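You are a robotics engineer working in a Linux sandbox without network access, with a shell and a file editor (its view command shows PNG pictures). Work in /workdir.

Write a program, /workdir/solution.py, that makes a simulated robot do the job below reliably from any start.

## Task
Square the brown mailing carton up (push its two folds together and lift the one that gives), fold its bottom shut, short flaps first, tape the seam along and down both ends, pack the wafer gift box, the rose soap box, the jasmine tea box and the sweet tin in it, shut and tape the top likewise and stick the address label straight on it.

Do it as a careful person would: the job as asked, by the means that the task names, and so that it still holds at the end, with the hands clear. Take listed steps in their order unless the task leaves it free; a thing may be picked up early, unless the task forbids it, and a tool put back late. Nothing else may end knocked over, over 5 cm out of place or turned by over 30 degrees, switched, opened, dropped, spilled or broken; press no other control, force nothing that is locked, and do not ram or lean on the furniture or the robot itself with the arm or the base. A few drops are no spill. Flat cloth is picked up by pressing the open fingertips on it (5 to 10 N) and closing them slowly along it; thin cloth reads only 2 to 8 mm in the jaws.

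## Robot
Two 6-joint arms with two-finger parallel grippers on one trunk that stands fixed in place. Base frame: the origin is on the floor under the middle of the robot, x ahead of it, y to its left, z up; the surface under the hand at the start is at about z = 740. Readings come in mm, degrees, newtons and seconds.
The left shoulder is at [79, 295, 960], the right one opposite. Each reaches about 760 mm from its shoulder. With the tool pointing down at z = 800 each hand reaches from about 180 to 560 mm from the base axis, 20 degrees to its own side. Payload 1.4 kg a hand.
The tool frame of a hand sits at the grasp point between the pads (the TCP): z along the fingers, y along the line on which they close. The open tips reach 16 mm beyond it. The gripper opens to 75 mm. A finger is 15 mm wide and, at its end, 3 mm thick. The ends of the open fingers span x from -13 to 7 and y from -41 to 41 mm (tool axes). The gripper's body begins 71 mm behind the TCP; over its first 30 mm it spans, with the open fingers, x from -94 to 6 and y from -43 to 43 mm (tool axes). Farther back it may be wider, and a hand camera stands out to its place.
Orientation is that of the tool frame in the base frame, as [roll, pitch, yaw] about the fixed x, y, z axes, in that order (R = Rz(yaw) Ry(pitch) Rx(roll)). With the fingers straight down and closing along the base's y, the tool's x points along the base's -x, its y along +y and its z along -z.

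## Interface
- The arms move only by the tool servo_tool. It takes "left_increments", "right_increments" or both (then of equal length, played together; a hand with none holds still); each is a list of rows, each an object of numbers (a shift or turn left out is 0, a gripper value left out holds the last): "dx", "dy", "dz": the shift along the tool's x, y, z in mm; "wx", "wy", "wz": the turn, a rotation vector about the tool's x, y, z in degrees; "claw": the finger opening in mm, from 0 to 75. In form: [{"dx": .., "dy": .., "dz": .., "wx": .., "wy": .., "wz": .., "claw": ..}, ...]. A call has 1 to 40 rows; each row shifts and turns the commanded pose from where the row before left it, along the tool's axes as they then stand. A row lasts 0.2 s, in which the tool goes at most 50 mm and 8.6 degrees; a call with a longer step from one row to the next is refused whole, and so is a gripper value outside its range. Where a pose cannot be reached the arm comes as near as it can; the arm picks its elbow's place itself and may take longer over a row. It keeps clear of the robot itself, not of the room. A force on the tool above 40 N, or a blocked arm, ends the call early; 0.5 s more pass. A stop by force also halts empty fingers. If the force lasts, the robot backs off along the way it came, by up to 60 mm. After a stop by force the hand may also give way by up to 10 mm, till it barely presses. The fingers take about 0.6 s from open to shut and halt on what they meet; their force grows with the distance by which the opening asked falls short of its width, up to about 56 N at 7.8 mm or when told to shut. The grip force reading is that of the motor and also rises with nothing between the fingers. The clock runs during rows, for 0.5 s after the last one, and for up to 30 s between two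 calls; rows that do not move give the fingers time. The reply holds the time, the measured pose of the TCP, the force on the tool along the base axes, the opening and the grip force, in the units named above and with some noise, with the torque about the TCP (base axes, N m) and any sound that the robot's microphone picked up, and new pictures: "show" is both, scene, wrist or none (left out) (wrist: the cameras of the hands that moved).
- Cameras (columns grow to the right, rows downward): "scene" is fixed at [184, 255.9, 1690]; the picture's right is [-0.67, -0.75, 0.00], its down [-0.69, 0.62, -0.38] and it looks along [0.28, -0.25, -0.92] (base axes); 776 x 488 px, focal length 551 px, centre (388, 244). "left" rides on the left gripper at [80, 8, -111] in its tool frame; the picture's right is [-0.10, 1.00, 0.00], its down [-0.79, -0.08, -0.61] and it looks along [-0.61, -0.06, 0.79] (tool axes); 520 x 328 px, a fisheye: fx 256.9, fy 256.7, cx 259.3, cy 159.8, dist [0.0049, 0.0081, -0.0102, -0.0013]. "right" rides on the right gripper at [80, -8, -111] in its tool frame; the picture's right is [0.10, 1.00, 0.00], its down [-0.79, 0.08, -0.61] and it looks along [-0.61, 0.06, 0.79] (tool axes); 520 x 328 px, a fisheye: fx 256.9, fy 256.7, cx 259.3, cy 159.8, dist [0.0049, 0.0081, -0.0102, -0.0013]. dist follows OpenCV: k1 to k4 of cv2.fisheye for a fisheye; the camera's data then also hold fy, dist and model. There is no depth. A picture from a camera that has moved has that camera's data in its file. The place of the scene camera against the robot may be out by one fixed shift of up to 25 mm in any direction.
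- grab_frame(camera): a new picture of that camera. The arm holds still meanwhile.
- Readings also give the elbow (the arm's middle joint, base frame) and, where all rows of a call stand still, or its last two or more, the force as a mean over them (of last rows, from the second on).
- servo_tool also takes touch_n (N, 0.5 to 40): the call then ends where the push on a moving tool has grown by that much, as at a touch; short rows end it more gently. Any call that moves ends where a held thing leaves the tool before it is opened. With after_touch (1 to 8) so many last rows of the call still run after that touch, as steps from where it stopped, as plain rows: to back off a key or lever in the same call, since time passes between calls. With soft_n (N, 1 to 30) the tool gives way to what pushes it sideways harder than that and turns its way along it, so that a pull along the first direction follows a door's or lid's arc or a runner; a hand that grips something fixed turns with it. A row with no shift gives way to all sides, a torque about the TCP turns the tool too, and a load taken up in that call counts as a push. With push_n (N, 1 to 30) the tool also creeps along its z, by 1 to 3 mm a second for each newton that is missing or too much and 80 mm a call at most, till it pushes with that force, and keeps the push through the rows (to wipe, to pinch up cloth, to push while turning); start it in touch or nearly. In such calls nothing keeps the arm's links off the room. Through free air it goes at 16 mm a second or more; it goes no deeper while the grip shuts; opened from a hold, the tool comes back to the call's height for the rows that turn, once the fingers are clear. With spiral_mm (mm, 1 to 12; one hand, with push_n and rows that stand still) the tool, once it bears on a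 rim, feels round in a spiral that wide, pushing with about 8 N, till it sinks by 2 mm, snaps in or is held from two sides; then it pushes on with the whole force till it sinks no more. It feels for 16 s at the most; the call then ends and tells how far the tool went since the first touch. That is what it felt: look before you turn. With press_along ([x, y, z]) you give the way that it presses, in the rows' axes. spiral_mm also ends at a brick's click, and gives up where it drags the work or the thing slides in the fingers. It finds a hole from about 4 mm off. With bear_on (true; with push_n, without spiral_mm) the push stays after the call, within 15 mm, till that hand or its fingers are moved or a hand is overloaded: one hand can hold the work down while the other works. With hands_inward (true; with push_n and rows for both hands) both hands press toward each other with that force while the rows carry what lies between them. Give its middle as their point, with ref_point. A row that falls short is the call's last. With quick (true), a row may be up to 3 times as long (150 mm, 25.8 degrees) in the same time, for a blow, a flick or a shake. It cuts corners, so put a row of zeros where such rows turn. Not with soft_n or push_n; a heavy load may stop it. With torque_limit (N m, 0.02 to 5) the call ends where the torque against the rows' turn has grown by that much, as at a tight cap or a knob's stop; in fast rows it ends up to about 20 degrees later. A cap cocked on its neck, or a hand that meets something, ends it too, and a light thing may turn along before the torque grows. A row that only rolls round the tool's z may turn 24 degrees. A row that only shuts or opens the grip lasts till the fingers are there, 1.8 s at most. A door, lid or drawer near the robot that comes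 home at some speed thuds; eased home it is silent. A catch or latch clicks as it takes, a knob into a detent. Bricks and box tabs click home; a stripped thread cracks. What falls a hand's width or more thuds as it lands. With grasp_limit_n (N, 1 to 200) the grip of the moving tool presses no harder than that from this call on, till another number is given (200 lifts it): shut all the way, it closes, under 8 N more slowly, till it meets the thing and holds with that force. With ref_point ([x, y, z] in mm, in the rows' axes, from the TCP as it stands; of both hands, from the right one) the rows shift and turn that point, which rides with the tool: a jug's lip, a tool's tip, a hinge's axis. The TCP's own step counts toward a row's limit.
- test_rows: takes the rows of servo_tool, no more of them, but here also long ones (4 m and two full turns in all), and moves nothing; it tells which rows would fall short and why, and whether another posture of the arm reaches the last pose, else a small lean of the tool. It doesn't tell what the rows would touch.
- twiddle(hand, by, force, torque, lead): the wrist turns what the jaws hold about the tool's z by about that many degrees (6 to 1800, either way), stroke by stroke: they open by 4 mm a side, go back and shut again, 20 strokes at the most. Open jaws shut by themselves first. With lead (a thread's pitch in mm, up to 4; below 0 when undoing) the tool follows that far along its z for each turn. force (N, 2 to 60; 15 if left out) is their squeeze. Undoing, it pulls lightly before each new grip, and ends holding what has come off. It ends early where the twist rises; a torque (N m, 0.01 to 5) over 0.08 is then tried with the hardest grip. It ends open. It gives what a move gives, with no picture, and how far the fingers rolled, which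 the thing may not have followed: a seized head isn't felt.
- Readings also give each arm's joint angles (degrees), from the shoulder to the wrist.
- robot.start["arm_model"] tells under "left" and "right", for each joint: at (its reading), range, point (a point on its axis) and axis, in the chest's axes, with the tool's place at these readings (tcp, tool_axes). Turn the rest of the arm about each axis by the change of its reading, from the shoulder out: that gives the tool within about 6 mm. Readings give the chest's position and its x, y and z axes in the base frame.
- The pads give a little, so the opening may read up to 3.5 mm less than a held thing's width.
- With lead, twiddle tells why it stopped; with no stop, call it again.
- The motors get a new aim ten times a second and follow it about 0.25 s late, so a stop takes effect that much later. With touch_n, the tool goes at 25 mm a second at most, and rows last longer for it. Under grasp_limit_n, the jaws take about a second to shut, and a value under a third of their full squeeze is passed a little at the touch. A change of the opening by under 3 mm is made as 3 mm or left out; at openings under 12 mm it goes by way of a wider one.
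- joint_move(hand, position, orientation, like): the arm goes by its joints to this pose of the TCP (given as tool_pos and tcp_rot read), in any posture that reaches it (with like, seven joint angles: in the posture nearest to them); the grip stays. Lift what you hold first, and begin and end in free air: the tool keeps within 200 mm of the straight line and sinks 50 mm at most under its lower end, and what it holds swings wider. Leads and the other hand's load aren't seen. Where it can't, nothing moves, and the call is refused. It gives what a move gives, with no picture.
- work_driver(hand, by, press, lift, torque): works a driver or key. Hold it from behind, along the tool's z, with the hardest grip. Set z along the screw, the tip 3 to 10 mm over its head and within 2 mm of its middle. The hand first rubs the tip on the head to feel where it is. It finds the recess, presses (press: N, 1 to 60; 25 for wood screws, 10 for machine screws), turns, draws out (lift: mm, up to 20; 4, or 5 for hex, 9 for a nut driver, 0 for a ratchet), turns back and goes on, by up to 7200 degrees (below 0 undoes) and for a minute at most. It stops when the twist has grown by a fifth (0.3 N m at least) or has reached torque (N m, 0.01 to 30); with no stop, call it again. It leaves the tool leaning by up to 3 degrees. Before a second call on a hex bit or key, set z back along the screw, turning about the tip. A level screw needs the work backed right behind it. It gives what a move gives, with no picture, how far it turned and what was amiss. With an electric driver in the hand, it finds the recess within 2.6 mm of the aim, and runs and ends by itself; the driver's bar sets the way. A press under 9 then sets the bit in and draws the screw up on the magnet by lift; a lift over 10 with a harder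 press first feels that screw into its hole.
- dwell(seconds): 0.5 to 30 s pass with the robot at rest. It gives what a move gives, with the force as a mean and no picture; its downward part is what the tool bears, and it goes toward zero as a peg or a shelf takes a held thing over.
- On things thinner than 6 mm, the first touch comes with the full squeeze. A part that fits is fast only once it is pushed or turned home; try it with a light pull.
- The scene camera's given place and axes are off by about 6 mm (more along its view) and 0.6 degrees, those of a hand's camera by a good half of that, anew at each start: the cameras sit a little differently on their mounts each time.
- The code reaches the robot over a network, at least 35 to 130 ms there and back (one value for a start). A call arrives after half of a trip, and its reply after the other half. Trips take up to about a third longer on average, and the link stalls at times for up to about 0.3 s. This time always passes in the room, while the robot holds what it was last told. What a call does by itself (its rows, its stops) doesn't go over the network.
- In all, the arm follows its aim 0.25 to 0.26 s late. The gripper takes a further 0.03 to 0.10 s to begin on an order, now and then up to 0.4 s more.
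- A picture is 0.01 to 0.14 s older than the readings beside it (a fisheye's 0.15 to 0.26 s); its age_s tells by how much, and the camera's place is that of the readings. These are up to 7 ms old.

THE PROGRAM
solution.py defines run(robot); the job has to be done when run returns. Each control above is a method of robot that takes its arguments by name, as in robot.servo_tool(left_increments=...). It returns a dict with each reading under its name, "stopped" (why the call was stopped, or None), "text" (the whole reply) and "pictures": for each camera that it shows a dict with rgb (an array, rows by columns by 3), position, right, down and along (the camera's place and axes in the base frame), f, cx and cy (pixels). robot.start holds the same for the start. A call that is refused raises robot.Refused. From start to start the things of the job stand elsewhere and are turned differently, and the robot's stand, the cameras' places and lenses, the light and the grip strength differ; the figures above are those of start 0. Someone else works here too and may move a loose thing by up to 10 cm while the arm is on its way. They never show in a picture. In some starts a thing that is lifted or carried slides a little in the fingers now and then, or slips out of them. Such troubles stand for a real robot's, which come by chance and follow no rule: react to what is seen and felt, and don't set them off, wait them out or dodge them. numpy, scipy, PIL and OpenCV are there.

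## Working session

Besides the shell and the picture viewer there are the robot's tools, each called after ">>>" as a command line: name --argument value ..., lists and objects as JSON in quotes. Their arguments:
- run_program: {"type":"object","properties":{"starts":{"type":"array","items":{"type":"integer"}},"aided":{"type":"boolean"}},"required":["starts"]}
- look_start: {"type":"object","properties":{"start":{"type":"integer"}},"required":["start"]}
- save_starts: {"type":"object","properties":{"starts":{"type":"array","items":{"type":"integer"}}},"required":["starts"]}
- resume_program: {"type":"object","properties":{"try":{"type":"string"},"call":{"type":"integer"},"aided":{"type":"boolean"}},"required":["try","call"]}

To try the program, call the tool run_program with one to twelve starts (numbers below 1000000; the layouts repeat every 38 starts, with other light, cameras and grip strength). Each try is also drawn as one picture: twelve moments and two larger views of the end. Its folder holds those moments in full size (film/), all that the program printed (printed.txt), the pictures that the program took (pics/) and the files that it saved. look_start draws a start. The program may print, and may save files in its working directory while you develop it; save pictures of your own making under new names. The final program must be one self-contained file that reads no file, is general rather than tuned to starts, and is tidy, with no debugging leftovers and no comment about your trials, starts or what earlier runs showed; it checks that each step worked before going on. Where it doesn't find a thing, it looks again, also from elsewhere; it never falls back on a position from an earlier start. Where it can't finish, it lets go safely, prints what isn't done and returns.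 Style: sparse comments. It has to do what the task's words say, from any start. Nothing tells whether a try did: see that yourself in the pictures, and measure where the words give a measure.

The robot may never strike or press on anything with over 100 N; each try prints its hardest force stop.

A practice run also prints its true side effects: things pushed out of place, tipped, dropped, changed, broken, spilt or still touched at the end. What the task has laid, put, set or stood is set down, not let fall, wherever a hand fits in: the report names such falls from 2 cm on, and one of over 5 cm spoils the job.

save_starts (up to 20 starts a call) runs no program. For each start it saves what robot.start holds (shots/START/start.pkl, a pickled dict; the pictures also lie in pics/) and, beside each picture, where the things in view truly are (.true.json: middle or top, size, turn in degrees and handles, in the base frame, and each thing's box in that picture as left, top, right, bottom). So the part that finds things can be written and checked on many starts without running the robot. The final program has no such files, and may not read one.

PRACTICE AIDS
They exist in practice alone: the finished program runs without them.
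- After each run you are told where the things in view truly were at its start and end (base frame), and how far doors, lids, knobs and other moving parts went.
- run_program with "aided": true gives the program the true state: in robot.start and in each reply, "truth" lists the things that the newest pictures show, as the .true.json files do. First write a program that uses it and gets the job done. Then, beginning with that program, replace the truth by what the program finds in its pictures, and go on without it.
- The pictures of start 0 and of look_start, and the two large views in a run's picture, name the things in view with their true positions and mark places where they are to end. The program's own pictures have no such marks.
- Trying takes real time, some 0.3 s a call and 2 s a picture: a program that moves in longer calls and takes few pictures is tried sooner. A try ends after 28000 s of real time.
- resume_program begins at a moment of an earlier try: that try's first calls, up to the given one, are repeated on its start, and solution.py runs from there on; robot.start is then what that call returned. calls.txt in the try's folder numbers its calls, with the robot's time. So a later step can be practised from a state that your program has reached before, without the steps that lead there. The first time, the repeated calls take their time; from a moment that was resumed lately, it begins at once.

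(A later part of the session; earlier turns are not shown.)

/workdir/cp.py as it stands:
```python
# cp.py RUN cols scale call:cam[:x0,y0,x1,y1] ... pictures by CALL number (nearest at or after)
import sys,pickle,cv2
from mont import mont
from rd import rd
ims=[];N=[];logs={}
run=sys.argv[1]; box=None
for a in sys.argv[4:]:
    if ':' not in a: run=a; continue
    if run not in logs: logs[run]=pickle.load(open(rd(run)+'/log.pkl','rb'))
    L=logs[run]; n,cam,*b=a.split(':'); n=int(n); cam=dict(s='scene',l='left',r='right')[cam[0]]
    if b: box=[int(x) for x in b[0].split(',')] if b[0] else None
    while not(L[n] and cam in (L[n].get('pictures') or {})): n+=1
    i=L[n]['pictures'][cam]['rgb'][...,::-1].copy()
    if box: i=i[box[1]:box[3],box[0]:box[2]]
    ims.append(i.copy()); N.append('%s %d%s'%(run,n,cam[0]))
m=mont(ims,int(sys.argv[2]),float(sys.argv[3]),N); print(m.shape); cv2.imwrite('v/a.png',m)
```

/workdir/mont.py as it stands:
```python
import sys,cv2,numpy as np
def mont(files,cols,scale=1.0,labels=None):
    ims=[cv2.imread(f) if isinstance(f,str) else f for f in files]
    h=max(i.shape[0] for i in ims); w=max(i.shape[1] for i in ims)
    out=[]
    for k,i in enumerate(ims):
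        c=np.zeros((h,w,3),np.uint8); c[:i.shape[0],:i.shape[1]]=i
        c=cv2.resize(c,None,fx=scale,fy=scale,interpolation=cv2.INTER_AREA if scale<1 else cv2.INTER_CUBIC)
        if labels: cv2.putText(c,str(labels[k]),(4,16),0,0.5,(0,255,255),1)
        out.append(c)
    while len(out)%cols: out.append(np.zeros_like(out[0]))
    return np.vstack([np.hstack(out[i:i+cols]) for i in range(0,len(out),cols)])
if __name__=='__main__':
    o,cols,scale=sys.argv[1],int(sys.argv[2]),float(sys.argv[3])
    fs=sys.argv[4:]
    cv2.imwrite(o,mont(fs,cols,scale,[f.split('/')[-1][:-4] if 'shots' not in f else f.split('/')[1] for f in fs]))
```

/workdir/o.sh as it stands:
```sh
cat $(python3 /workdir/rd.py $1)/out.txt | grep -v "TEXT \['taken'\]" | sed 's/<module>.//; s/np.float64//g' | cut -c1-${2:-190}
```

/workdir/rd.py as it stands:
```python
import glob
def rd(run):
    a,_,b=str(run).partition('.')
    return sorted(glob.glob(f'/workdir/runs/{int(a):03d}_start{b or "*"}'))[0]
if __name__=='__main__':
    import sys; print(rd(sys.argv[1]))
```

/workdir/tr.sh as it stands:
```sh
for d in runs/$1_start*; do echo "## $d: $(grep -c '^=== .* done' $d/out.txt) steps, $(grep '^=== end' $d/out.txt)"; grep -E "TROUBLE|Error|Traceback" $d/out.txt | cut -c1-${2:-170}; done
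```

>>> run_program --starts '[100,105,169,165,132,124,125,129,135,136]' --aided true

```text
start 100: the program ran to its end; ended at 1239 s after 705 calls; force stops 1, the hardest at 40 N; side effects: none; picture: runs/087_start100/film.png
truly, at the start (base frame, mm): brown mailing carton middle [431.0, -58.0, 742.0], turned -80.0 degrees; wafer gift box middle [622.0, 361.0, 757.0], turned 139.0 degrees; brown mailing carton inside top [387.0, -66.0, 818.0], turned -80.0 degrees; rose soap box middle [607.0, -6.0, 755.0], turned -51.0 degrees; jasmine tea box middle [347.0, 155.0, 759.0], turned 176.0 degrees; sweet tin middle [642.0, -119.0, 757.0], turned -24.0 degrees; address label middle [283.0, 281.0, 815.0], turned -88.0 degrees; brown mailing carton front bottom flap middle [343.0, -73.0, 742.0], turned to 0.0 degrees (shut 90.0, open 0.0); brown mailing carton left bottom flap middle [342.0, -43.0, 748.0], turned to 0.0 degrees (shut 90.0, open 0.0); brown mailing carton back bottom flap middle [369.0, -221.0, 751.0], turned to 0.0 degrees (shut 90.0, open 0.0); brown mailing carton left wall middle [426.0, -28.0, 748.0], turned to 2.0 degrees (shut 90.0, open 0.0); brown mailing carton back wall middle [457.0, -206.0, 751.0], turned to 178.0 degrees (shut 90.0, open 0.0); label feeder middle [309.0, 282.0, 777.0], turned -88.0 degrees; brown mailing carton left top flap middle [509.0, -14.0, 748.0], turned to 0.0 degrees (shut 90.0, open 0.0); brown mailing carton front top flap middle [518.0, -42.0, 742.0], turned to 0.0 degrees (shut 90.0, open 0.0); brown mailing carton back top flap middle [544.0, -190.0, 751.0], turned to 0.0 degrees (shut 90.0, open 0.0)
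truly, at the end (base frame, mm): brown mailing carton middle [340.0, -81.0, 792.0], turned 117.0 degrees; address label middle [391.0, -53.0, 845.0], turned -151.0 degrees; label feeder middle [309.0, 282.0, 777.0], turned -88.0 degrees; red tape gun middle [407.0, -384.0, 769.0], turned 15.0 degrees; brown mailing carton left top flap middle [438.0, -107.0, 839.0], turned to 90.0 degrees (shut 90.0, open 0.0); brown mailing carton left wall middle [456.0, -141.0, 792.0], turned to 88.9 degrees (shut 90.0, open 0.0); brown mailing carton front top flap middle [374.0, -64.0, 843.0], turned to 90.3 degrees (shut 90.0, open 0.0); brown mailing carton right wall middle [360.0, 50.0, 792.0], turned to 88.9 degrees (shut 90.0, open 0.0); brown mailing carton back top flap middle [442.0, -27.0, 843.0], turned to 90.2 degrees (shut 90.0, open 0.0); brown mailing carton right top flap middle [378.0, 16.0, 839.0], turned to 90.0 degrees (shut 90.0, open 0.0)
truly, parts that move: brown mailing carton front bottom flap turns from 90 (shut) to 0 (open) degrees: 0 at the start, 0 to 90.3 on the way, 90 at the end; brown mailing carton left bottom flap turns from 90 (shut) to 0 (open) degrees: 0 at the start, 0 to 144.7 on the way, 89.8 at the end; brown mailing carton back bottom flap turns from 90 (shut) to 0 (open) degrees: 0 at the start, -18 to 90.3 on the way, 90.2 at the end; brown mailing carton left wall turns from 90 (shut) to 0 (open) degrees: 2 at the start, 2 to 135 on the way, 88.9 at the end; brown mailing carton back wall turns from 90 (shut) to 0 (open) degrees: 178 at the start, 45 to 178 on the way, 91.1 at the end; brown mailing carton left top flap turns from 90 (shut) to 0 (open) degrees: 0 at the start, -0.5 to 134.2 on the way, 90 at the end; brown mailing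 carton front top flap turns from 90 (shut) to 0 (open) degrees: 0 at the start, 0 to 90.3 on the way, 90.3 at the end; brown mailing carton back top flap turns from 90 (shut) to 0 (open) degrees: 0 at the start, -14.8 to 90.3 on the way, 90.2 at the end

start 105: the program ran to its end; ended at 1222 s after 710 calls; force stops 0; side effects: none; picture: runs/087_start105/film.png
truly, at the start (base frame, mm): wafer gift box middle [689.0, 221.0, 757.0], turned -36.0 degrees; brown mailing carton inside top [415.0, -40.0, 818.0], turned -95.0 degrees; rose soap box middle [647.0, -58.0, 755.0], turned -37.0 degrees; jasmine tea box middle [654.0, 109.0, 759.0], turned -11.0 degrees; sweet tin middle [629.0, -300.0, 757.0], turned 24.0 degrees; address label middle [413.0, 216.0, 815.0], turned -95.0 degrees; brown mailing carton back bottom flap middle [356.0, -185.0, 751.0], turned to 0.0 degrees (shut 90.0, open 0.0); brown mailing carton back wall middle [445.0, -194.0, 751.0], turned to 178.0 degrees (shut 90.0, open 0.0); brown mailing carton front bottom flap middle [371.0, -36.0, 742.0], turned to 0.0 degrees (shut 90.0, open 0.0); brown mailing carton left bottom flap middle [377.0, -6.0, 748.0], turned to 0.0 degrees (shut 90.0, open 0.0); brown mailing carton back top flap middle [533.0, -202.0, 751.0], turned to 0.0 degrees (shut 90.0, open 0.0); label feeder middle [439.0, 214.0, 777.0], turned -95.0 degrees; brown mailing carton left wall middle [462.0, -14.0, 748.0], turned to 2.0 degrees (shut 90.0, open 0.0); brown mailing carton front top flap middle [547.0, -53.0, 742.0], turned to 0.0 degrees (shut 90.0, open 0.0); brown mailing carton left top flap middle [546.0, -22.0, 748.0], turned to 0.0 degrees (shut 90.0, open 0.0); red tape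 gun middle [434.0, -455.0, 769.0], turned 5.0 degrees
truly, at the end (base frame, mm): brown mailing carton middle [339.0, -86.0, 792.0], turned 118.0 degrees; address label middle [380.0, -57.0, 845.0], turned -153.0 degrees; red tape gun middle [446.0, -458.0, 769.0], turned 4.0 degrees; label feeder middle [439.0, 214.0, 777.0], turned -95.0 degrees; brown mailing carton left top flap middle [438.0, -109.0, 839.0], turned to 89.9 degrees (shut 90.0, open 0.0); brown mailing carton left wall middle [457.0, -143.0, 792.0], turned to 88.9 degrees (shut 90.0, open 0.0); brown mailing carton front top flap middle [373.0, -68.0, 843.0], turned to 90.2 degrees (shut 90.0, open 0.0); brown mailing carton right wall middle [356.0, 46.0, 792.0], turned to 88.9 degrees (shut 90.0, open 0.0); brown mailing carton right top flap middle [374.0, 12.0, 839.0], turned to 89.9 degrees (shut 90.0, open 0.0); brown mailing carton back top flap middle [440.0, -29.0, 843.0], turned to 90.2 degrees (shut 90.0, open 0.0)
truly, parts that move: brown mailing carton back bottom flap turns from 90 (shut) to 0 (open) degrees: 0 at the start, -18.8 to 90.3 on the way, 90 at the end; brown mailing carton back wall turns from 90 (shut) to 0 (open) degrees: 178 at the start, 45 to 178 on the way, 91.1 at the end; brown mailing carton front bottom flap turns from 90 (shut) to 0 (open) degrees: 0 at the start, 0 to 90.3 on the way, 90 at the end; brown mailing carton left bottom flap turns from 90 (shut) to 0 (open) degrees: 0 at the start, 0 to 144.4 on the way, 89.7 at the end; brown mailing carton back top flap turns from 90 (shut) to 0 (open) degrees: 0 at the start, -17.1 to 90.3 on the way, 90.2 at the end; brown mailing carton left wall turns from 90 (shut) to 0 (open) degrees: 2 at the start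, 2 to 135 on the way, 88.9 at the end; brown mailing carton front top flap turns from 90 (shut) to 0 (open) degrees: 0 at the start, 0 to 90.3 on the way, 90.2 at the end; brown mailing carton left top flap turns from 90 (shut) to 0 (open) degrees: 0 at the start, -0.7 to 134.3 on the way, 89.9 at the end

start 169: the program ran to its end; ended at 1161 s after 706 calls; force stops 0; side effects: none; picture: runs/087_start169/film.png
truly, at the start (base frame, mm): wafer gift box middle [664.0, 377.0, 757.0], turned 11.0 degrees; brown mailing carton inside top [424.0, 89.0, 818.0], turned -96.0 degrees; rose soap box middle [687.0, 110.0, 755.0], turned 113.0 degrees; jasmine tea box middle [692.0, 289.0, 759.0], turned 36.0 degrees; sweet tin middle [735.0, -140.0, 757.0], turned -115.0 degrees; address label middle [465.0, 312.0, 815.0], turned -69.0 degrees; label feeder middle [489.0, 321.0, 777.0], turned -69.0 degrees; brown mailing carton left bottom flap middle [387.0, 123.0, 748.0], turned to 0.0 degrees (shut 90.0, open 0.0); brown mailing carton front bottom flap middle [380.0, 94.0, 742.0], turned to 0.0 degrees (shut 90.0, open 0.0); brown mailing carton left wall middle [472.0, 115.0, 748.0], turned to 2.0 degrees (shut 90.0, open 0.0); brown mailing carton left top flap middle [556.0, 107.0, 748.0], turned to 0.0 degrees (shut 90.0, open 0.0); brown mailing carton right bottom flap middle [367.0, -86.0, 744.0], turned to -0.0 degrees (shut 90.0, open 0.0); brown mailing carton back bottom flap middle [366.0, -55.0, 751.0], turned to 0.0 degrees (shut 90.0, open 0.0); brown mailing carton front top flap middle [557.0, 76.0, 742.0], turned to 0.0 degrees (shut 90.0, open 0.0); brown mailing carton right wall middle [451.0, -94.0, 744.0],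 turned to 2.0 degrees (shut 90.0, open 0.0); red tape gun middle [638.0, -325.0, 769.0], turned 10.0 degrees
truly, at the end (base frame, mm): brown mailing carton middle [382.0, -87.0, 792.0], turned 117.0 degrees; address label middle [433.0, -63.0, 845.0], turned -149.0 degrees; label feeder middle [489.0, 321.0, 777.0], turned -69.0 degrees; brown mailing carton left top flap middle [480.0, -113.0, 839.0], turned to 90.0 degrees (shut 90.0, open 0.0); brown mailing carton left wall middle [498.0, -147.0, 792.0], turned to 88.9 degrees (shut 90.0, open 0.0); brown mailing carton front top flap middle [416.0, -70.0, 843.0], turned to 90.3 degrees (shut 90.0, open 0.0); red tape gun middle [621.0, -322.0, 769.0], turned 11.0 degrees; brown mailing carton right wall middle [402.0, 44.0, 792.0], turned to 88.9 degrees (shut 90.0, open 0.0); brown mailing carton right top flap middle [419.0, 10.0, 839.0], turned to 90.0 degrees (shut 90.0, open 0.0)
truly, parts that move: brown mailing carton left bottom flap turns from 90 (shut) to 0 (open) degrees: 0 at the start, 0 to 144.3 on the way, 89.7 at the end; brown mailing carton front bottom flap turns from 90 (shut) to 0 (open) degrees: 0 at the start, 0 to 90.3 on the way, 90 at the end; brown mailing carton left wall turns from 90 (shut) to 0 (open) degrees: 2 at the start, 2 to 135 on the way, 88.9 at the end; brown mailing carton left top flap turns from 90 (shut) to 0 (open) degrees: 0 at the start, -0.5 to 134.4 on the way, 90 at the end; brown mailing carton right bottom flap turns from 90 (shut) to 0 (open) degrees: -0 at the start, -0 to 145.2 on the way, 89.7 at the end; brown mailing carton back bottom flap turns from 90 (shut) to 0 (open) degrees: 0 at the start, -19 to 90.3 on the way, 90 at the end; brown mailing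 carton front top flap turns from 90 (shut) to 0 (open) degrees: 0 at the start, 0 to 90.3 on the way, 90.3 at the end; brown mailing carton right wall turns from 90 (shut) to 0 (open) degrees: 2 at the start, 2 to 135 on the way, 88.9 at the end

start 165: the program ran to its end; ended at 810 s after 434 calls; force stops 0; side effects: parcel is still touched; pc gun is still touched; picture: runs/087_start165/film.png
truly, at the start (base frame, mm): wafer gift box middle [586.0, 162.0, 757.0], turned -172.0 degrees; brown mailing carton inside top [325.0, -46.0, 818.0], turned -109.0 degrees; rose soap box middle [567.0, -90.0, 755.0], turned 81.0 degrees; jasmine tea box middle [594.0, 47.0, 759.0], turned 83.0 degrees; sweet tin middle [542.0, -308.0, 757.0], turned 81.0 degrees; address label middle [302.0, 248.0, 815.0], turned -79.0 degrees; brown mailing carton back wall middle [319.0, -203.0, 751.0], turned to 178.0 degrees (shut 90.0, open 0.0); brown mailing carton back top flap middle [403.0, -231.0, 751.0], turned to 0.0 degrees (shut 90.0, open 0.0); brown mailing carton back bottom flap middle [235.0, -174.0, 751.0], turned to 0.0 degrees (shut 90.0, open 0.0); label feeder middle [328.0, 253.0, 777.0], turned -79.0 degrees; brown mailing carton front top flap middle [451.0, -89.0, 742.0], turned to 0.0 degrees (shut 90.0, open 0.0); brown mailing carton left wall middle [377.0, -32.0, 748.0], turned to 2.0 degrees (shut 90.0, open 0.0); brown mailing carton left top flap middle [457.0, -59.0, 748.0], turned to 0.0 degrees (shut 90.0, open 0.0); brown mailing carton front bottom flap middle [283.0, -32.0, 742.0], turned to 0.0 degrees (shut 90.0, open 0.0); brown mailing carton left bottom flap middle [296.0, -5.0, 748.0], turned to 0.0 degrees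 (shut 90.0, open 0.0); red tape gun middle [385.0, -443.0, 769.0], turned 11.0 degrees
truly, at the end (base frame, mm): brown mailing carton middle [379.0, -42.0, 895.0], turned 109.0 degrees; wafer gift box middle [586.0, 162.0, 757.0], turned -172.0 degrees; rose soap box middle [273.0, -379.0, 755.0], turned 67.0 degrees; jasmine tea box middle [594.0, 47.0, 759.0], turned 83.0 degrees; sweet tin middle [542.0, -308.0, 757.0], turned 81.0 degrees; address label middle [302.0, 248.0, 815.0], turned -79.0 degrees; red tape gun middle [413.0, -131.0, 1052.0], turned -138.0 degrees; brown mailing carton right wall middle [344.0, 63.0, 818.0], turned to 87.6 degrees (shut 90.0, open 0.0); brown mailing carton right top flap middle [425.0, 90.0, 819.0], turned to 0.0 degrees (shut 90.0, open 0.0); brown mailing carton front top flap middle [463.0, -13.0, 895.0], turned to 0.8 degrees (shut 90.0, open 0.0); brown mailing carton right bottom flap middle [312.0, 11.0, 817.0], turned to 89.6 degrees (shut 90.0, open 0.0); brown mailing carton front bottom flap middle [331.0, -58.0, 857.0], turned to 89.5 degrees (shut 90.0, open 0.0); brown mailing carton back bottom flap middle [328.0, -53.0, 780.0], turned to 87.3 degrees (shut 90.0, open 0.0); brown mailing carton left top flap middle [493.0, -112.0, 818.0], turned to 1.3 degrees (shut 90.0, open 0.0); label feeder middle [328.0, 253.0, 777.0], turned -79.0 degrees
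truly, parts that move: brown mailing carton back wall turns from 90 (shut) to 0 (open) degrees: 178 at the start, 45 to 178 on the way, 92.4 at the end; brown mailing carton back top flap turns from 90 (shut) to 0 (open) degrees: 0 at the start, -3.9 to 1.3 on the way, 0.7 at the end; brown mailing carton back bottom flap turns from 90 (shut) to 0 (open) degrees: 0 at the start, -16.5 to 88.5 on the way, 87.3 at the end; brown mailing carton front top flap turns from 90 (shut) to 0 (open) degrees: 0 at the start, 0 to 5.5 on the way, 0.8 at the end; brown mailing carton left wall turns from 90 (shut) to 0 (open) degrees: 2 at the start, 2 to 135 on the way, 87.6 at the end; brown mailing carton left top flap turns from 90 (shut) to 0 (open) degrees: 0 at the start, 0 to 8.9 on the way, 1.3 at the end; brown mailing carton front bottom flap turns from 90 (shut) to 0 (open) degrees: 0 at the start, 0 to 90.3 on the way, 89.5 at the end; brown mailing carton left bottom flap turns from 90 (shut) to 0 (open) degrees: 0 at the start, -0.6 to 144.8 on the way, 89.7 at the end

start 132: the program ran to its end; ended at 1016 s after 712 calls; force stops 0; side effects: none; picture: runs/087_start132/film.png
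truly, at the start (base frame, mm): brown mailing carton middle [451.0, -43.0, 742.0], turned -88.0 degrees; wafer gift box middle [659.0, 250.0, 757.0], turned -124.0 degrees; brown mailing carton inside top [407.0, -44.0, 818.0], turned -88.0 degrees; rose soap box middle [683.0, -125.0, 755.0], turned 46.0 degrees; jasmine tea box middle [709.0, 78.0, 759.0], turned -91.0 degrees; sweet tin middle [655.0, -288.0, 757.0], turned 108.0 degrees; address label middle [442.0, 243.0, 815.0], turned -100.0 degrees; brown mailing carton back bottom flap middle [367.0, -196.0, 751.0], turned to 0.0 degrees (shut 90.0, open 0.0); brown mailing carton front bottom flap middle [362.0, -46.0, 742.0], turned to 0.0 degrees (shut 90.0, open 0.0); brown mailing carton left bottom flap middle [365.0, -16.0, 748.0], turned to 0.0 degrees (shut 90.0, open 0.0); brown mailing carton back wall middle [455.0, -193.0, 751.0], turned to 178.0 degrees (shut 90.0, open 0.0); brown mailing carton left wall middle [450.0, -13.0, 748.0], turned to 2.0 degrees (shut 90.0, open 0.0); brown mailing carton back top flap middle [544.0, -190.0, 751.0], turned to 0.0 degrees (shut 90.0, open 0.0); brown mailing carton front top flap middle [540.0, -41.0, 742.0], turned to 0.0 degrees (shut 90.0, open 0.0); brown mailing carton left top flap middle [535.0, -11.0, 748.0], turned to 0.0 degrees (shut 90.0, open 0.0); label feeder middle [468.0, 239.0, 777.0], turned -100.0 degrees
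truly, at the end (base frame, mm): brown mailing carton middle [511.0, -27.0, 792.0], turned -64.0 degrees; wafer gift box middle [428.0, -117.0, 764.0], turned -65.0 degrees; brown mailing carton inside top [441.0, -60.0, 748.0], turned -64.0 degrees; rose soap box middle [386.0, -20.0, 762.0], turned 114.0 degrees; jasmine tea box middle [428.0, -236.0, 759.0], turned -24.0 degrees; sweet tin middle [655.0, -288.0, 757.0], turned 108.0 degrees; address label middle [442.0, 243.0, 815.0], turned -100.0 degrees; brown mailing carton back top flap middle [372.0, -98.0, 881.0], turned to -3.0 degrees (shut 90.0, open 0.0); label feeder middle [468.0, 239.0, 777.0], turned -100.0 degrees; brown mailing carton right top flap middle [488.0, -158.0, 877.0], turned to -0.0 degrees (shut 90.0, open 0.0); red tape gun middle [514.0, -421.0, 769.0], turned 46.0 degrees; brown mailing carton back wall middle [374.0, -97.0, 792.0], turned to 91.6 degrees (shut 90.0, open 0.0); brown mailing carton right wall middle [488.0, -158.0, 792.0], turned to 88.4 degrees (shut 90.0, open 0.0); brown mailing carton left top flap middle [396.0, 34.0, 877.0], turned to 1.3 degrees (shut 90.0, open 0.0); brown mailing carton right bottom flap middle [471.0, -124.0, 746.0], turned to 89.9 degrees (shut 90.0, open 0.0); brown mailing carton left wall middle [396.0, 34.0, 792.0], turned to 88.4 degrees (shut 90.0, open 0.0)
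truly, parts that move: brown mailing carton back bottom flap turns from 90 (shut) to 0 (open) degrees: 0 at the start, -18.5 to 90.3 on the way, 90.2 at the end; brown mailing carton front bottom flap turns from 90 (shut) to 0 (open) degrees: 0 at the start, -0.3 to 90.3 on the way, 90.2 at the end; brown mailing carton left bottom flap turns from 90 (shut) to 0 (open) degrees: 0 at the start, -0.2 to 143.8 on the way, 89.9 at the end; brown mailing carton back wall turns from 90 (shut) to 0 (open) degrees: 178 at the start, 45 to 178 on the way, 91.6 at the end; brown mailing carton left wall turns from 90 (shut) to 0 (open) degrees: 2 at the start, 2 to 135 on the way, 88.4 at the end; brown mailing carton back top flap turns from 90 (shut) to 0 (open) degrees: 0 at the start, -17.7 to 1.3 on the way, -3 at the end; brown mailing carton front top flap turns from 90 (shut) to 0 (open) degrees: 0 at the start, 0 to 7.1 on the way, 1.4 at the end; brown mailing carton left top flap turns from 90 (shut) to 0 (open) degrees: 0 at the start, 0 to 5.5 on the way, 1.3 at the end

start 124: the program ran to its end; ended at 1172 s after 697 calls; force stops 0; side effects: none; picture: runs/087_start124/film.png
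truly, at the start (base frame, mm): wafer gift box middle [601.0, 211.0, 757.0], turned -128.0 degrees; brown mailing carton inside top [381.0, -10.0, 818.0], turned -93.0 degrees; rose soap box middle [645.0, -67.0, 755.0], turned 85.0 degrees; jasmine tea box middle [635.0, 29.0, 759.0], turned -165.0 degrees; sweet tin middle [622.0, -186.0, 757.0], turned 152.0 degrees; address label middle [373.0, 279.0, 815.0], turned -128.0 degrees; brown mailing carton back bottom flap middle [328.0, -157.0, 751.0], turned to 0.0 degrees (shut 90.0, open 0.0); brown mailing carton back wall middle [416.0, -162.0, 751.0], turned to 178.0 degrees (shut 90.0, open 0.0); label feeder middle [394.0, 263.0, 777.0], turned -128.0 degrees; brown mailing carton left bottom flap middle [342.0, 22.0, 748.0], turned to 0.0 degrees (shut 90.0, open 0.0); brown mailing carton front bottom flap middle [336.0, -8.0, 742.0], turned to 0.0 degrees (shut 90.0, open 0.0); brown mailing carton left wall middle [427.0, 17.0, 748.0], turned to 2.0 degrees (shut 90.0, open 0.0); brown mailing carton back top flap middle [505.0, -168.0, 751.0], turned to 0.0 degrees (shut 90.0, open 0.0); brown mailing carton left top flap middle [512.0, 12.0, 748.0], turned to 0.0 degrees (shut 90.0, open 0.0); brown mailing carton front top flap middle [514.0, -18.0, 742.0], turned to 0.0 degrees (shut 90.0, open 0.0); red tape gun middle [468.0, -377.0, 769.0], turned -7.0 degrees
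truly, at the end (base frame, mm): brown mailing carton middle [344.0, -86.0, 792.0], turned 117.0 degrees; address label middle [388.0, -60.0, 845.0], turned -156.0 degrees; label feeder middle [394.0, 263.0, 777.0], turned -128.0 degrees; red tape gun middle [475.0, -387.0, 769.0], turned -8.0 degrees; brown mailing carton left top flap middle [442.0, -111.0, 839.0], turned to 90.0 degrees (shut 90.0, open 0.0); brown mailing carton left wall middle [460.0, -145.0, 792.0], turned to 88.9 degrees (shut 90.0, open 0.0); brown mailing carton front top flap middle [378.0, -69.0, 843.0], turned to 90.3 degrees (shut 90.0, open 0.0); brown mailing carton right wall middle [364.0, 45.0, 792.0], turned to 88.9 degrees (shut 90.0, open 0.0); brown mailing carton right top flap middle [381.0, 11.0, 839.0], turned to 90.0 degrees (shut 90.0, open 0.0); brown mailing carton back top flap middle [446.0, -31.0, 843.0], turned to 90.2 degrees (shut 90.0, open 0.0)
truly, parts that move: brown mailing carton back bottom flap turns from 90 (shut) to 0 (open) degrees: 0 at the start, -18.1 to 90.3 on the way, 90 at the end; brown mailing carton back wall turns from 90 (shut) to 0 (open) degrees: 178 at the start, 45 to 178 on the way, 91.1 at the end; brown mailing carton left bottom flap turns from 90 (shut) to 0 (open) degrees: 0 at the start, -0.5 to 145 on the way, 89.7 at the end; brown mailing carton front bottom flap turns from 90 (shut) to 0 (open) degrees: 0 at the start, -0.7 to 90.3 on the way, 90 at the end; brown mailing carton left wall turns from 90 (shut) to 0 (open) degrees: 2 at the start, 2 to 135 on the way, 88.9 at the end; brown mailing carton back top flap turns from 90 (shut) to 0 (open) degrees: 0 at the start, -17.9 to 90.3 on the way, 90.2 at the end; brown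 mailing carton left top flap turns from 90 (shut) to 0 (open) degrees: 0 at the start, -0.4 to 134.4 on the way, 90 at the end; brown mailing carton front top flap turns from 90 (shut) to 0 (open) degrees: 0 at the start, 0 to 90.3 on the way, 90.3 at the end

start 125: the program ran to its end; ended at 1294 s after 787 calls; force stops 0; side effects: none; picture: runs/087_start125/film.png
truly, at the start (base frame, mm): brown mailing carton middle [389.0, 81.0, 742.0], turned -64.0 degrees; wafer gift box middle [513.0, 354.0, 757.0], turned 68.0 degrees; brown mailing carton inside top [349.0, 62.0, 818.0], turned -64.0 degrees; rose soap box middle [645.0, 24.0, 755.0], turned -120.0 degrees; jasmine tea box middle [642.0, 232.0, 759.0], turned 45.0 degrees; sweet tin middle [660.0, -108.0, 757.0], turned 121.0 degrees; address label middle [347.0, 282.0, 815.0], turned -82.0 degrees; label feeder middle [373.0, 286.0, 777.0], turned -82.0 degrees; brown mailing carton left wall middle [376.0, 108.0, 748.0], turned to 2.0 degrees (shut 90.0, open 0.0); brown mailing carton left top flap middle [453.0, 145.0, 748.0], turned to 0.0 degrees (shut 90.0, open 0.0); brown mailing carton left bottom flap middle [300.0, 71.0, 748.0], turned to 0.0 degrees (shut 90.0, open 0.0); brown mailing carton front top flap middle [470.0, 119.0, 742.0], turned to 0.0 degrees (shut 90.0, open 0.0); brown mailing carton front bottom flap middle [309.0, 43.0, 742.0], turned to 0.0 degrees (shut 90.0, open 0.0); red tape gun middle [472.0, -353.0, 769.0], turned 17.0 degrees; brown mailing carton back wall middle [454.0, -54.0, 751.0], turned to 178.0 degrees (shut 90.0, open 0.0); brown mailing carton back top flap middle [534.0, -16.0, 751.0], turned to 0.0 degrees (shut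 90.0, open 0.0)
truly, at the end (base frame, mm): brown mailing carton middle [341.0, -87.0, 792.0], turned 117.0 degrees; address label middle [391.0, -61.0, 845.0], turned -152.0 degrees; label feeder middle [373.0, 286.0, 777.0], turned -82.0 degrees; red tape gun middle [476.0, -353.0, 769.0], turned 15.0 degrees; brown mailing carton left top flap middle [439.0, -113.0, 839.0], turned to 90.0 degrees (shut 90.0, open 0.0); brown mailing carton left wall middle [457.0, -146.0, 792.0], turned to 88.9 degrees (shut 90.0, open 0.0); brown mailing carton front top flap middle [375.0, -69.0, 843.0], turned to 90.3 degrees (shut 90.0, open 0.0); brown mailing carton right wall middle [361.0, 45.0, 792.0], turned to 88.9 degrees (shut 90.0, open 0.0); brown mailing carton back top flap middle [443.0, -32.0, 843.0], turned to 90.2 degrees (shut 90.0, open 0.0); brown mailing carton right top flap middle [379.0, 11.0, 839.0], turned to 90.0 degrees (shut 90.0, open 0.0)
truly, parts that move: brown mailing carton left wall turns from 90 (shut) to 0 (open) degrees: 2 at the start, 2 to 135 on the way, 88.9 at the end; brown mailing carton left top flap turns from 90 (shut) to 0 (open) degrees: 0 at the start, -0.8 to 134.3 on the way, 90 at the end; brown mailing carton left bottom flap turns from 90 (shut) to 0 (open) degrees: 0 at the start, -0.5 to 144.6 on the way, 89.7 at the end; brown mailing carton front top flap turns from 90 (shut) to 0 (open) degrees: 0 at the start, 0 to 90.3 on the way, 90.3 at the end; brown mailing carton front bottom flap turns from 90 (shut) to 0 (open) degrees: 0 at the start, 0 to 90.3 on the way, 90 at the end; brown mailing carton back wall turns from 90 (shut) to 0 (open) degrees: 178 at the start, 45 to 178 on the way, 91.1 at the end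; brown mailing carton back top flap turns from 90 (shut) to 0 (open) degrees: 0 at the start, -18.3 to 90.3 on the way, 90.2 at the end; brown mailing carton back bottom flap turns from 90 (shut) to 0 (open) degrees: 0 at the start, -20.1 to 90.3 on the way, 90 at the end

start 129: the program ran to its end; ended at 1088 s after 653 calls; force stops 0; side effects: none; picture: runs/087_start129/film.png
truly, at the start (base frame, mm): wafer gift box middle [673.0, 319.0, 757.0], turned -169.0 degrees; brown mailing carton inside top [458.0, 135.0, 818.0], turned -88.0 degrees; rose soap box middle [696.0, 52.0, 755.0], turned 82.0 degrees; jasmine tea box middle [728.0, 166.0, 759.0], turned -26.0 degrees; sweet tin middle [636.0, -153.0, 757.0], turned 18.0 degrees; address label middle [394.0, 349.0, 815.0], turned -59.0 degrees; label feeder middle [416.0, 363.0, 777.0], turned -59.0 degrees; red tape gun middle [636.0, -282.0, 769.0], turned 6.0 degrees; brown mailing carton right bottom flap middle [424.0, -46.0, 744.0], turned to -0.0 degrees (shut 90.0, open 0.0)
truly, at the end (base frame, mm): brown mailing carton middle [379.0, -93.0, 792.0], turned 121.0 degrees; wafer gift box middle [445.0, 5.0, 764.0], turned -58.0 degrees; brown mailing carton inside top [445.0, -54.0, 748.0], turned 121.0 degrees; rose soap box middle [696.0, 46.0, 755.0], turned 71.0 degrees; jasmine tea box middle [728.0, 166.0, 759.0], turned -26.0 degrees; sweet tin middle [637.0, -156.0, 757.0], turned 21.0 degrees; address label middle [394.0, 349.0, 815.0], turned -59.0 degrees; label feeder middle [416.0, 363.0, 777.0], turned -59.0 degrees; red tape gun middle [476.0, -313.0, 769.0], turned 81.0 degrees; brown mailing carton front top flap middle [380.0, -93.0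, 881.0], turned to 1.2 degrees (shut 90.0, open 0.0); brown mailing carton left top flap middle [499.0, -143.0, 877.0], turned to 1.2 degrees (shut 90.0, open 0.0); brown mailing carton left wall middle [499.0, -144.0, 792.0], turned to 88.7 degrees (shut 90.0, open 0.0); brown mailing carton right top flap middle [390.0, 39.0, 877.0], turned to 0.0 degrees (shut 90.0, open 0.0); brown mailing carton left bottom flap middle [479.0, -112.0, 746.0], turned to 90.0 degrees (shut 90.0, open 0.0); brown mailing carton right wall middle [390.0, 40.0, 792.0], turned to 88.7 degrees (shut 90.0, open 0.0); brown mailing carton front bottom flap middle [412.0, -73.0, 742.0], turned to 90.2 degrees (shut 90.0, open 0.0)
truly, parts that move: brown mailing carton right bottom flap turns from 90 (shut) to 0 (open) degrees: -0 at the start, -0 to 146.6 on the way, 90 at the end; brown mailing carton left bottom flap turns from 90 (shut) to 0 (open) degrees: 0 at the start, 0 to 144 on the way, 90 at the end; brown mailing carton front bottom flap turns from 90 (shut) to 0 (open) degrees: 0 at the start, -0.3 to 90.3 on the way, 90.2 at the end; brown mailing carton back bottom flap turns from 90 (shut) to 0 (open) degrees: 0 at the start, -18.7 to 90.3 on the way, 90.3 at the end; brown mailing carton left wall turns from 90 (shut) to 0 (open) degrees: 2 at the start, 2 to 135 on the way, 88.7 at the end; brown mailing carton back wall turns from 90 (shut) to 0 (open) degrees: 178 at the start, 45 to 178 on the way, 91.3 at the end; brown mailing carton left top flap turns from 90 (shut) to 0 (open) degrees: 0 at the start, 0 to 4.4 on the way, 1.2 at the end; brown mailing carton front top flap turns from 90 (shut) to 0 (open) degrees: 0 at the start, 0 to 7.4 on the way, 1.2 at the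 end
solution.py:1234: RuntimeWarning: invalid value encountered in matmul
  edge = line @ pose((shape.parts[0].hit(local[:3, 3], local[:3, 0]), 0, 0))
solution.py:1236: RuntimeWarning: invalid value encountered in matmul
  return edge @ tips(points, down(0, lean) @ rz(twist)) @ pose((0, -np.sign(twist) * opening / 2, 0))

start 135: the program ran to its end; ended at 1143 s after 685 calls; force stops 0; side effects: none; picture: runs/087_start135/film.png
truly, at the start (base frame, mm): wafer gift box middle [717.0, 167.0, 757.0], turned 140.0 degrees; brown mailing carton inside top [381.0, -73.0, 818.0], turned -105.0 degrees; rose soap box middle [582.0, 66.0, 755.0], turned -78.0 degrees; jasmine tea box middle [706.0, -41.0, 759.0], turned -23.0 degrees; sweet tin middle [567.0, -322.0, 757.0], turned -175.0 degrees; address label middle [422.0, 197.0, 815.0], turned -130.0 degrees; brown mailing carton back bottom flap middle [300.0, -207.0, 751.0], turned to 0.0 degrees (shut 90.0, open 0.0); label feeder middle [442.0, 181.0, 777.0], turned -130.0 degrees; brown mailing carton front bottom flap middle [338.0, -62.0, 742.0], turned to 0.0 degrees (shut 90.0, open 0.0); brown mailing carton left bottom flap middle [350.0, -34.0, 748.0], turned to 0.0 degrees (shut 90.0, open 0.0); brown mailing carton back wall middle [386.0, -229.0, 751.0], turned to 178.0 degrees (shut 90.0, open 0.0); brown mailing carton left wall middle [432.0, -55.0, 748.0], turned to 2.0 degrees (shut 90.0, open 0.0); brown mailing carton back top flap middle [472.0, -252.0, 751.0], turned to 0.0 degrees (shut 90.0, open 0.0); brown mailing carton front top flap middle [510.0, -107.0, 742.0], turned to 0.0 degrees (shut 90.0, open 0.0); brown mailing carton left top flap middle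 [514.0, -77.0, 748.0], turned to 0.0 degrees (shut 90.0, open 0.0); red tape gun middle [399.0, -432.0, 769.0], turned -12.0 degrees
truly, at the end (base frame, mm): brown mailing carton middle [341.0, -100.0, 792.0], turned 116.0 degrees; address label middle [390.0, -75.0, 845.0], turned -151.0 degrees; red tape gun middle [402.0, -427.0, 769.0], turned -16.0 degrees; label feeder middle [442.0, 181.0, 777.0], turned -130.0 degrees; brown mailing carton left top flap middle [439.0, -126.0, 839.0], turned to 90.0 degrees (shut 90.0, open 0.0); brown mailing carton left wall middle [457.0, -160.0, 792.0], turned to 88.9 degrees (shut 90.0, open 0.0); brown mailing carton front top flap middle [376.0, -83.0, 843.0], turned to 90.3 degrees (shut 90.0, open 0.0); brown mailing carton right wall middle [363.0, 31.0, 792.0], turned to 88.9 degrees (shut 90.0, open 0.0); brown mailing carton back top flap middle [444.0, -46.0, 843.0], turned to 90.2 degrees (shut 90.0, open 0.0); brown mailing carton right top flap middle [380.0, -3.0, 839.0], turned to 90.0 degrees (shut 90.0, open 0.0)
truly, parts that move: brown mailing carton back bottom flap turns from 90 (shut) to 0 (open) degrees: 0 at the start, -18.3 to 90.3 on the way, 90 at the end; brown mailing carton front bottom flap turns from 90 (shut) to 0 (open) degrees: 0 at the start, 0 to 90.3 on the way, 90 at the end; brown mailing carton left bottom flap turns from 90 (shut) to 0 (open) degrees: 0 at the start, -0.3 to 143.3 on the way, 89.7 at the end; brown mailing carton back wall turns from 90 (shut) to 0 (open) degrees: 178 at the start, 45 to 178 on the way, 91.1 at the end; brown mailing carton left wall turns from 90 (shut) to 0 (open) degrees: 2 at the start, 2 to 135 on the way, 88.9 at the end; brown mailing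 carton back top flap turns from 90 (shut) to 0 (open) degrees: 0 at the start, -18.7 to 90.3 on the way, 90.2 at the end; brown mailing carton front top flap turns from 90 (shut) to 0 (open) degrees: 0 at the start, 0 to 90.3 on the way, 90.3 at the end; brown mailing carton left top flap turns from 90 (shut) to 0 (open) degrees: 0 at the start, -0.4 to 134.3 on the way, 90 at the end

start 136: the program ran to its end; ended at 1250 s after 756 calls; force stops 0; side effects: none; picture: runs/087_start136/film.png
truly, at the start (base frame, mm): brown mailing carton middle [380.0, 47.0, 742.0], turned -83.0 degrees; wafer gift box middle [538.0, 355.0, 757.0], turned 114.0 degrees; brown mailing carton inside top [335.0, 41.0, 818.0], turned -83.0 degrees; rose soap box middle [593.0, 25.0, 755.0], turned -87.0 degrees; jasmine tea box middle [552.0, 198.0, 759.0], turned -15.0 degrees; sweet tin middle [600.0, -132.0, 757.0], turned 80.0 degrees; address label middle [278.0, 291.0, 815.0], turned -83.0 degrees; label feeder middle [304.0, 294.0, 777.0], turned -83.0 degrees; brown mailing carton back bottom flap middle [311.0, -113.0, 751.0], turned to 0.0 degrees (shut 90.0, open 0.0); brown mailing carton back wall middle [399.0, -102.0, 751.0], turned to 178.0 degrees (shut 90.0, open 0.0); brown mailing carton front bottom flap middle [292.0, 36.0, 742.0], turned to 0.0 degrees (shut 90.0, open 0.0); brown mailing carton left wall middle [376.0, 77.0, 748.0], turned to 2.0 degrees (shut 90.0, open 0.0); brown mailing carton back top flap middle [487.0, -90.0, 751.0], turned to 0.0 degrees (shut 90.0, open 0.0); brown mailing carton left bottom flap middle [292.0, 66.0, 748.0], turned to 0.0 degrees (shut 90.0, open 0.0); brown mailing carton left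 top flap middle [460.0, 88.0, 748.0], turned to 0.0 degrees (shut 90.0, open 0.0); brown mailing carton front top flap middle [468.0, 58.0, 742.0], turned to 0.0 degrees (shut 90.0, open 0.0)
truly, at the end (base frame, mm): brown mailing carton middle [345.0, -92.0, 792.0], turned 117.0 degrees; address label middle [399.0, -64.0, 845.0], turned -151.0 degrees; label feeder middle [304.0, 295.0, 777.0], turned -83.0 degrees; red tape gun middle [451.0, -356.0, 769.0], turned 16.0 degrees; brown mailing carton left top flap middle [444.0, -117.0, 839.0], turned to 90.0 degrees (shut 90.0, open 0.0); brown mailing carton left wall middle [462.0, -151.0, 792.0], turned to 88.9 degrees (shut 90.0, open 0.0); brown mailing carton front top flap middle [379.0, -75.0, 843.0], turned to 90.3 degrees (shut 90.0, open 0.0); yellow t-shirt middle [474.0, 739.0, 762.0], its own corners (two of the hem, then the upper outer ends) [[428.0, 710.0, 743.0], [478.0, 746.0, 742.0], [515.0, 682.0, 741.0], [416.0, 848.0, 741.0]], the middle of its top edge [515.0, 780.0, 742.0], 22% lying open; brown mailing carton back top flap middle [446.0, -37.0, 843.0], turned to 90.2 degrees (shut 90.0, open 0.0); brown mailing carton right wall middle [364.0, 39.0, 792.0], turned to 88.9 degrees (shut 90.0, open 0.0); brown mailing carton right top flap middle [382.0, 5.0, 839.0], turned to 90.0 degrees (shut 90.0, open 0.0)
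truly, parts that move: brown mailing carton back bottom flap turns from 90 (shut) to 0 (open) degrees: 0 at the start, -18.7 to 90.3 on the way, 90 at the end; brown mailing carton back wall turns from 90 (shut) to 0 (open) degrees: 178 at the start, 45 to 178 on the way, 91.1 at the end; brown mailing carton front bottom flap turns from 90 (shut) to 0 (open) degrees: 0 at the start, 0 to 90.3 on the way, 90 at the end; brown mailing carton left wall turns from 90 (shut) to 0 (open) degrees: 2 at the start, 2 to 135 on the way, 88.9 at the end; brown mailing carton back top flap turns from 90 (shut) to 0 (open) degrees: 0 at the start, -19.2 to 90.3 on the way, 90.2 at the end; brown mailing carton left bottom flap turns from 90 (shut) to 0 (open) degrees: 0 at the start, -0.5 to 144.5 on the way, 89.7 at the end; brown mailing carton left top flap turns from 90 (shut) to 0 (open) degrees: 0 at the start, -0.7 to 134.3 on the way, 90 at the end; brown mailing carton front top flap turns from 90 (shut) to 0 (open) degrees: 0 at the start, -0.1 to 90.3 on the way, 90.3 at the end
```

```bash
cd /workdir && sh tr.sh 087
```

```text
## runs/087_start100: 16 steps, === end at call 705
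=== TROUBLE in seal: the gun slipped out of the fingers [tape/take_gun/pick] at call 196
=== TROUBLE in pack: the wafer gift box slipped out of the fingers [travel] at call 306
=== TROUBLE in pack: stopped in row 4 (right hand): the force on the tool passed its limit at 40 N (the readings are from after the stop); the commanded pose is now the m
## runs/087_start105: 16 steps, === end at call 710
## runs/087_start124: 16 steps, === end at call 697
=== TROUBLE in seal: the gun slipped out of the fingers [tape/travel] at call 170
## runs/087_start125: 16 steps, === end at call 787
=== TROUBLE in pack: the jasmine tea box slipped out of the fingers [pick] at call 432
=== TROUBLE in pack: the sweet tin slipped out of the fingers [bring/pick] at call 477
=== TROUBLE in pack: the sweet tin slipped out of the fingers [bring/put/travel] at call 503
## runs/087_start129: 8 steps, === end at call 653 (no readings)
=== TROUBLE in pack: the rose soap box cannot be brought to its place [bring] at call 399
=== TROUBLE in pack: the rose soap box cannot be brought to its place [bring] at call 500
=== TROUBLE in pack: the rose soap box cannot be brought to its place [bring] at call 595
ValueError: cannot convert float NaN to integer
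## runs/087_start132: 10 steps, === end at call 712 (no readings)
=== TROUBLE in pack: the jasmine tea box is not to be seen [bring/look] at call 509 (no readings)
=== TROUBLE in pack: the jasmine tea box is not to be seen [pick/hover/look] at call 555 (no readings)
=== TROUBLE in pack: the jasmine tea box is not to be seen [bring/pick/hover/look] at call 616 (no readings)
=== TROUBLE in pack: the jasmine tea box is not to be seen [bring/look] at call 640 (no readings)
=== TROUBLE in pack: the jasmine tea box is not to be seen [bring/look] at call 664 (no readings)
=== TROUBLE in pack: the jasmine tea box is not to be seen [bring/look] at call 688 (no readings)
=== TROUBLE in pack: the jasmine tea box is not to be seen [bring/look] at call 712 (no readings)
## runs/087_start135: 16 steps, === end at call 685
## runs/087_start136: 16 steps, === end at call 756
## runs/087_start165: 4 steps, === end at call 434 (no readings)
=== TROUBLE in seal: the carton is not where it was [tape/confirm] at call 145 (no readings)
=== TROUBLE in seal: the flap is not in the fingers [fold_long] at call 213
=== TROUBLE in seal: the gun slipped out of the fingers [tape/take_gun/pick] at call 245
=== TROUBLE in seal: the roller did not get over the edge [tape] at call 283 (no readings)
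=== TROUBLE in seal: the roller did not get over the edge [tape] at call 331 (no readings)
=== TROUBLE in seal: the roller did not get over the edge [tape] at call 377 (no readings)
=== TROUBLE in seal: the roller did not get over the edge [tape] at call 434 (no readings)
## runs/087_start169: 16 steps, === end at call 706
```

```bash
cd /workdir && export OMP_NUM_THREADS=1; sh o.sh 087.132 140 | awk '/^#[0-9]/{n=substr($1,2)+0} n>=470&&n<=556' | grep -E "shift|grip [rl]|^   jasm|TROUBLE|hover" | uniq | cut -c1-125; python3 cp.py 87.132 3 1 486:scene:250,60,776,388 487:right 507:right
```

```text
   jasmine tea box [(20, 0.04, 2, 2), (27, 0.03, 1, 1), (21, 0.01, 0, 2)] [ 411 -249] -165 []
   jasmine tea box [(14, 0.18, 7, 0), (13, 0.19, 10, 2), (14, 0.17, 6, 1)] [838  54] 69 []
   jasmine tea box [(2, 0.0, -25, 0), (2, 0.0, -25, 1), (0, 0.0, -28, 2)] [ 431 -229] 155 []
   jasmine tea box [(38, 0.31, 12, 2), (28, 0.24, 12, 2), (27, 0.19, 9, 2)] [838  63] 66 []
   jasmine tea box [(29, 0.51, 20, 0), (28, 0.48, 19, 0), (23, 0.28, 14, 1)] [ 419 -252] 100 []
   shift jasmine tea box right  cost 0.1 [ 419 -252] 100 -> [ 380 -280] 85 z [ 0.4  0.  -0.9]
#487 hover/travel r t 770.0 [ 420 -267  846] e [-2 -6 -1] F [-1.6  0.3  0.8] op 74.6
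   jasmine tea box [(46, 0.72, 17, 0), (16, 0.07, 3, 0)] [ 432 -229] 155 []
   jasmine tea box [(46, 0.0, -8, 0), (32, 0.0, -7, 1), (19, 0.0, -24, 2)] [ 432 -229] 155 []
   jasmine tea box [(42, 0.11, 2, 1), (20, 0.08, 4, 2), (17, 0.07, 4, 2)] [ 425 -238] 153 []
   jasmine tea box [(21, 0.2, 9, 2), (14, 0.2, 7, 0), (13, 0.16, 6, 1)] [ 412 -250] -70 []
   jasmine tea box [(3, 0.0, -24, 0), (1, 0.0, -26, 1), (0, 0.0, -28, 2)] [ 428 -233] 159 []
   jasmine tea box [(33, 0.25, 10, 2), (25, 0.19, 9, 2), (21, 0.15, 9, 2)] [838  63] 65 []
   jasmine tea box [(23, 0.26, 9, 0), (19, 0.22, 9, 0), (24, 0.18, 8, 1)] [ 418 -242] 75 []
   jasmine tea box [(19, 0.02, 0, 0), (39, 0.0, -12, 0), (20, 0.0, -11, 0)] [ 422 -241] 84 []
   jasmine tea box [(21, 0.06, 3, 2), (19, 0.05, 2, 2), (10, 0.03, 3, 2)] [ 384 -266] 64 []
   jasmine tea box [(32, 0.34, 10, 2), (28, 0.2, 6, 1), (25, 0.16, 5, 0)] [838  62] 66 []
=== TROUBLE in pack: the jasmine tea box is not to be seen [bring/look] at call 509 (no readings)
   jasmine tea box [(47, 0.05, 1, 1), (45, 0.04, 1, 1), (19, 0.05, 3, 2)] [ 425 -237] 154 []
   jasmine tea box [(15, 0.23, 7, 0), (20, 0.16, 8, 2), (12, 0.19, 8, 0)] [851  56] -8 []
   jasmine tea box [(4, 0.0, -25, 0), (1, 0.0, -26, 1), (0, 0.0, -28, 2)] [ 429 -232] 155 []
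   jasmine tea box [(34, 0.26, 10, 2), (35, 0.24, 9, 2), (27, 0.25, 14, 2)] [841  64] -96 []
   jasmine tea box [(28, 0.44, 21, 0), (26, 0.25, 9, 1), (23, 0.14, 7, 1)] [ 413 -246] 70 []
#534 hover/travel r t 826.4 [ 407 -268  851] e [-1 -6  2] F [ 0.4 -0.7  0.4] op 74.6
   jasmine tea box [(20, 0.48, 33, 0), (20, 0.48, 32, 0), (11, 0.12, 16, 0)] [ 431 -233] 155 []
   jasmine tea box [(56, 0.0, -1, 0), (56, 0.0, -1, 0), (30, 0.0, -8, 0)] [ 430 -232] 154 []
   jasmine tea box [(15, 0.24, 8, 0), (16, 0.22, 8, 0), (11, 0.12, 7, 0)] [851  56] -8 []
   jasmine tea box [(1, 0.0, -24, 0), (0, 0.0, 1, 0), (0, 0.0, 0, 0)] [ 430 -232] 154 []
   jasmine tea box [(0, 0.0, 11, 0), (0, 0.0, 10, 0), (0, 0.0, 10, 0)] [ 752 -600] -29 []
   jasmine tea box [(23, 0.39, 14, 0), (27, 0.03, 0, 0), (44, 0.0, -9, 0)] [ 417 -247] 80 []
   jasmine tea box [(18, 0.24, 22, 0), (37, 0.0, -13, 0), (17, 0.0, -7, 0)] [ 414 -246] 74 []
   jasmine tea box [(22, 0.08, 3, 0), (30, 0.02, 0, 0), (59, 0.0, -4, 0)] [ 430 -234] -171 []
   jasmine tea box [(28, 0.18, 5, 0), (17, 0.1, 5, 0), (13, 0.09, 6, 0)] [850  48] 79 []
=== TROUBLE in pack: the jasmine tea box is not to be seen [pick/hover/look] at call 555 (no readings)
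(328, 1578, 3)
```

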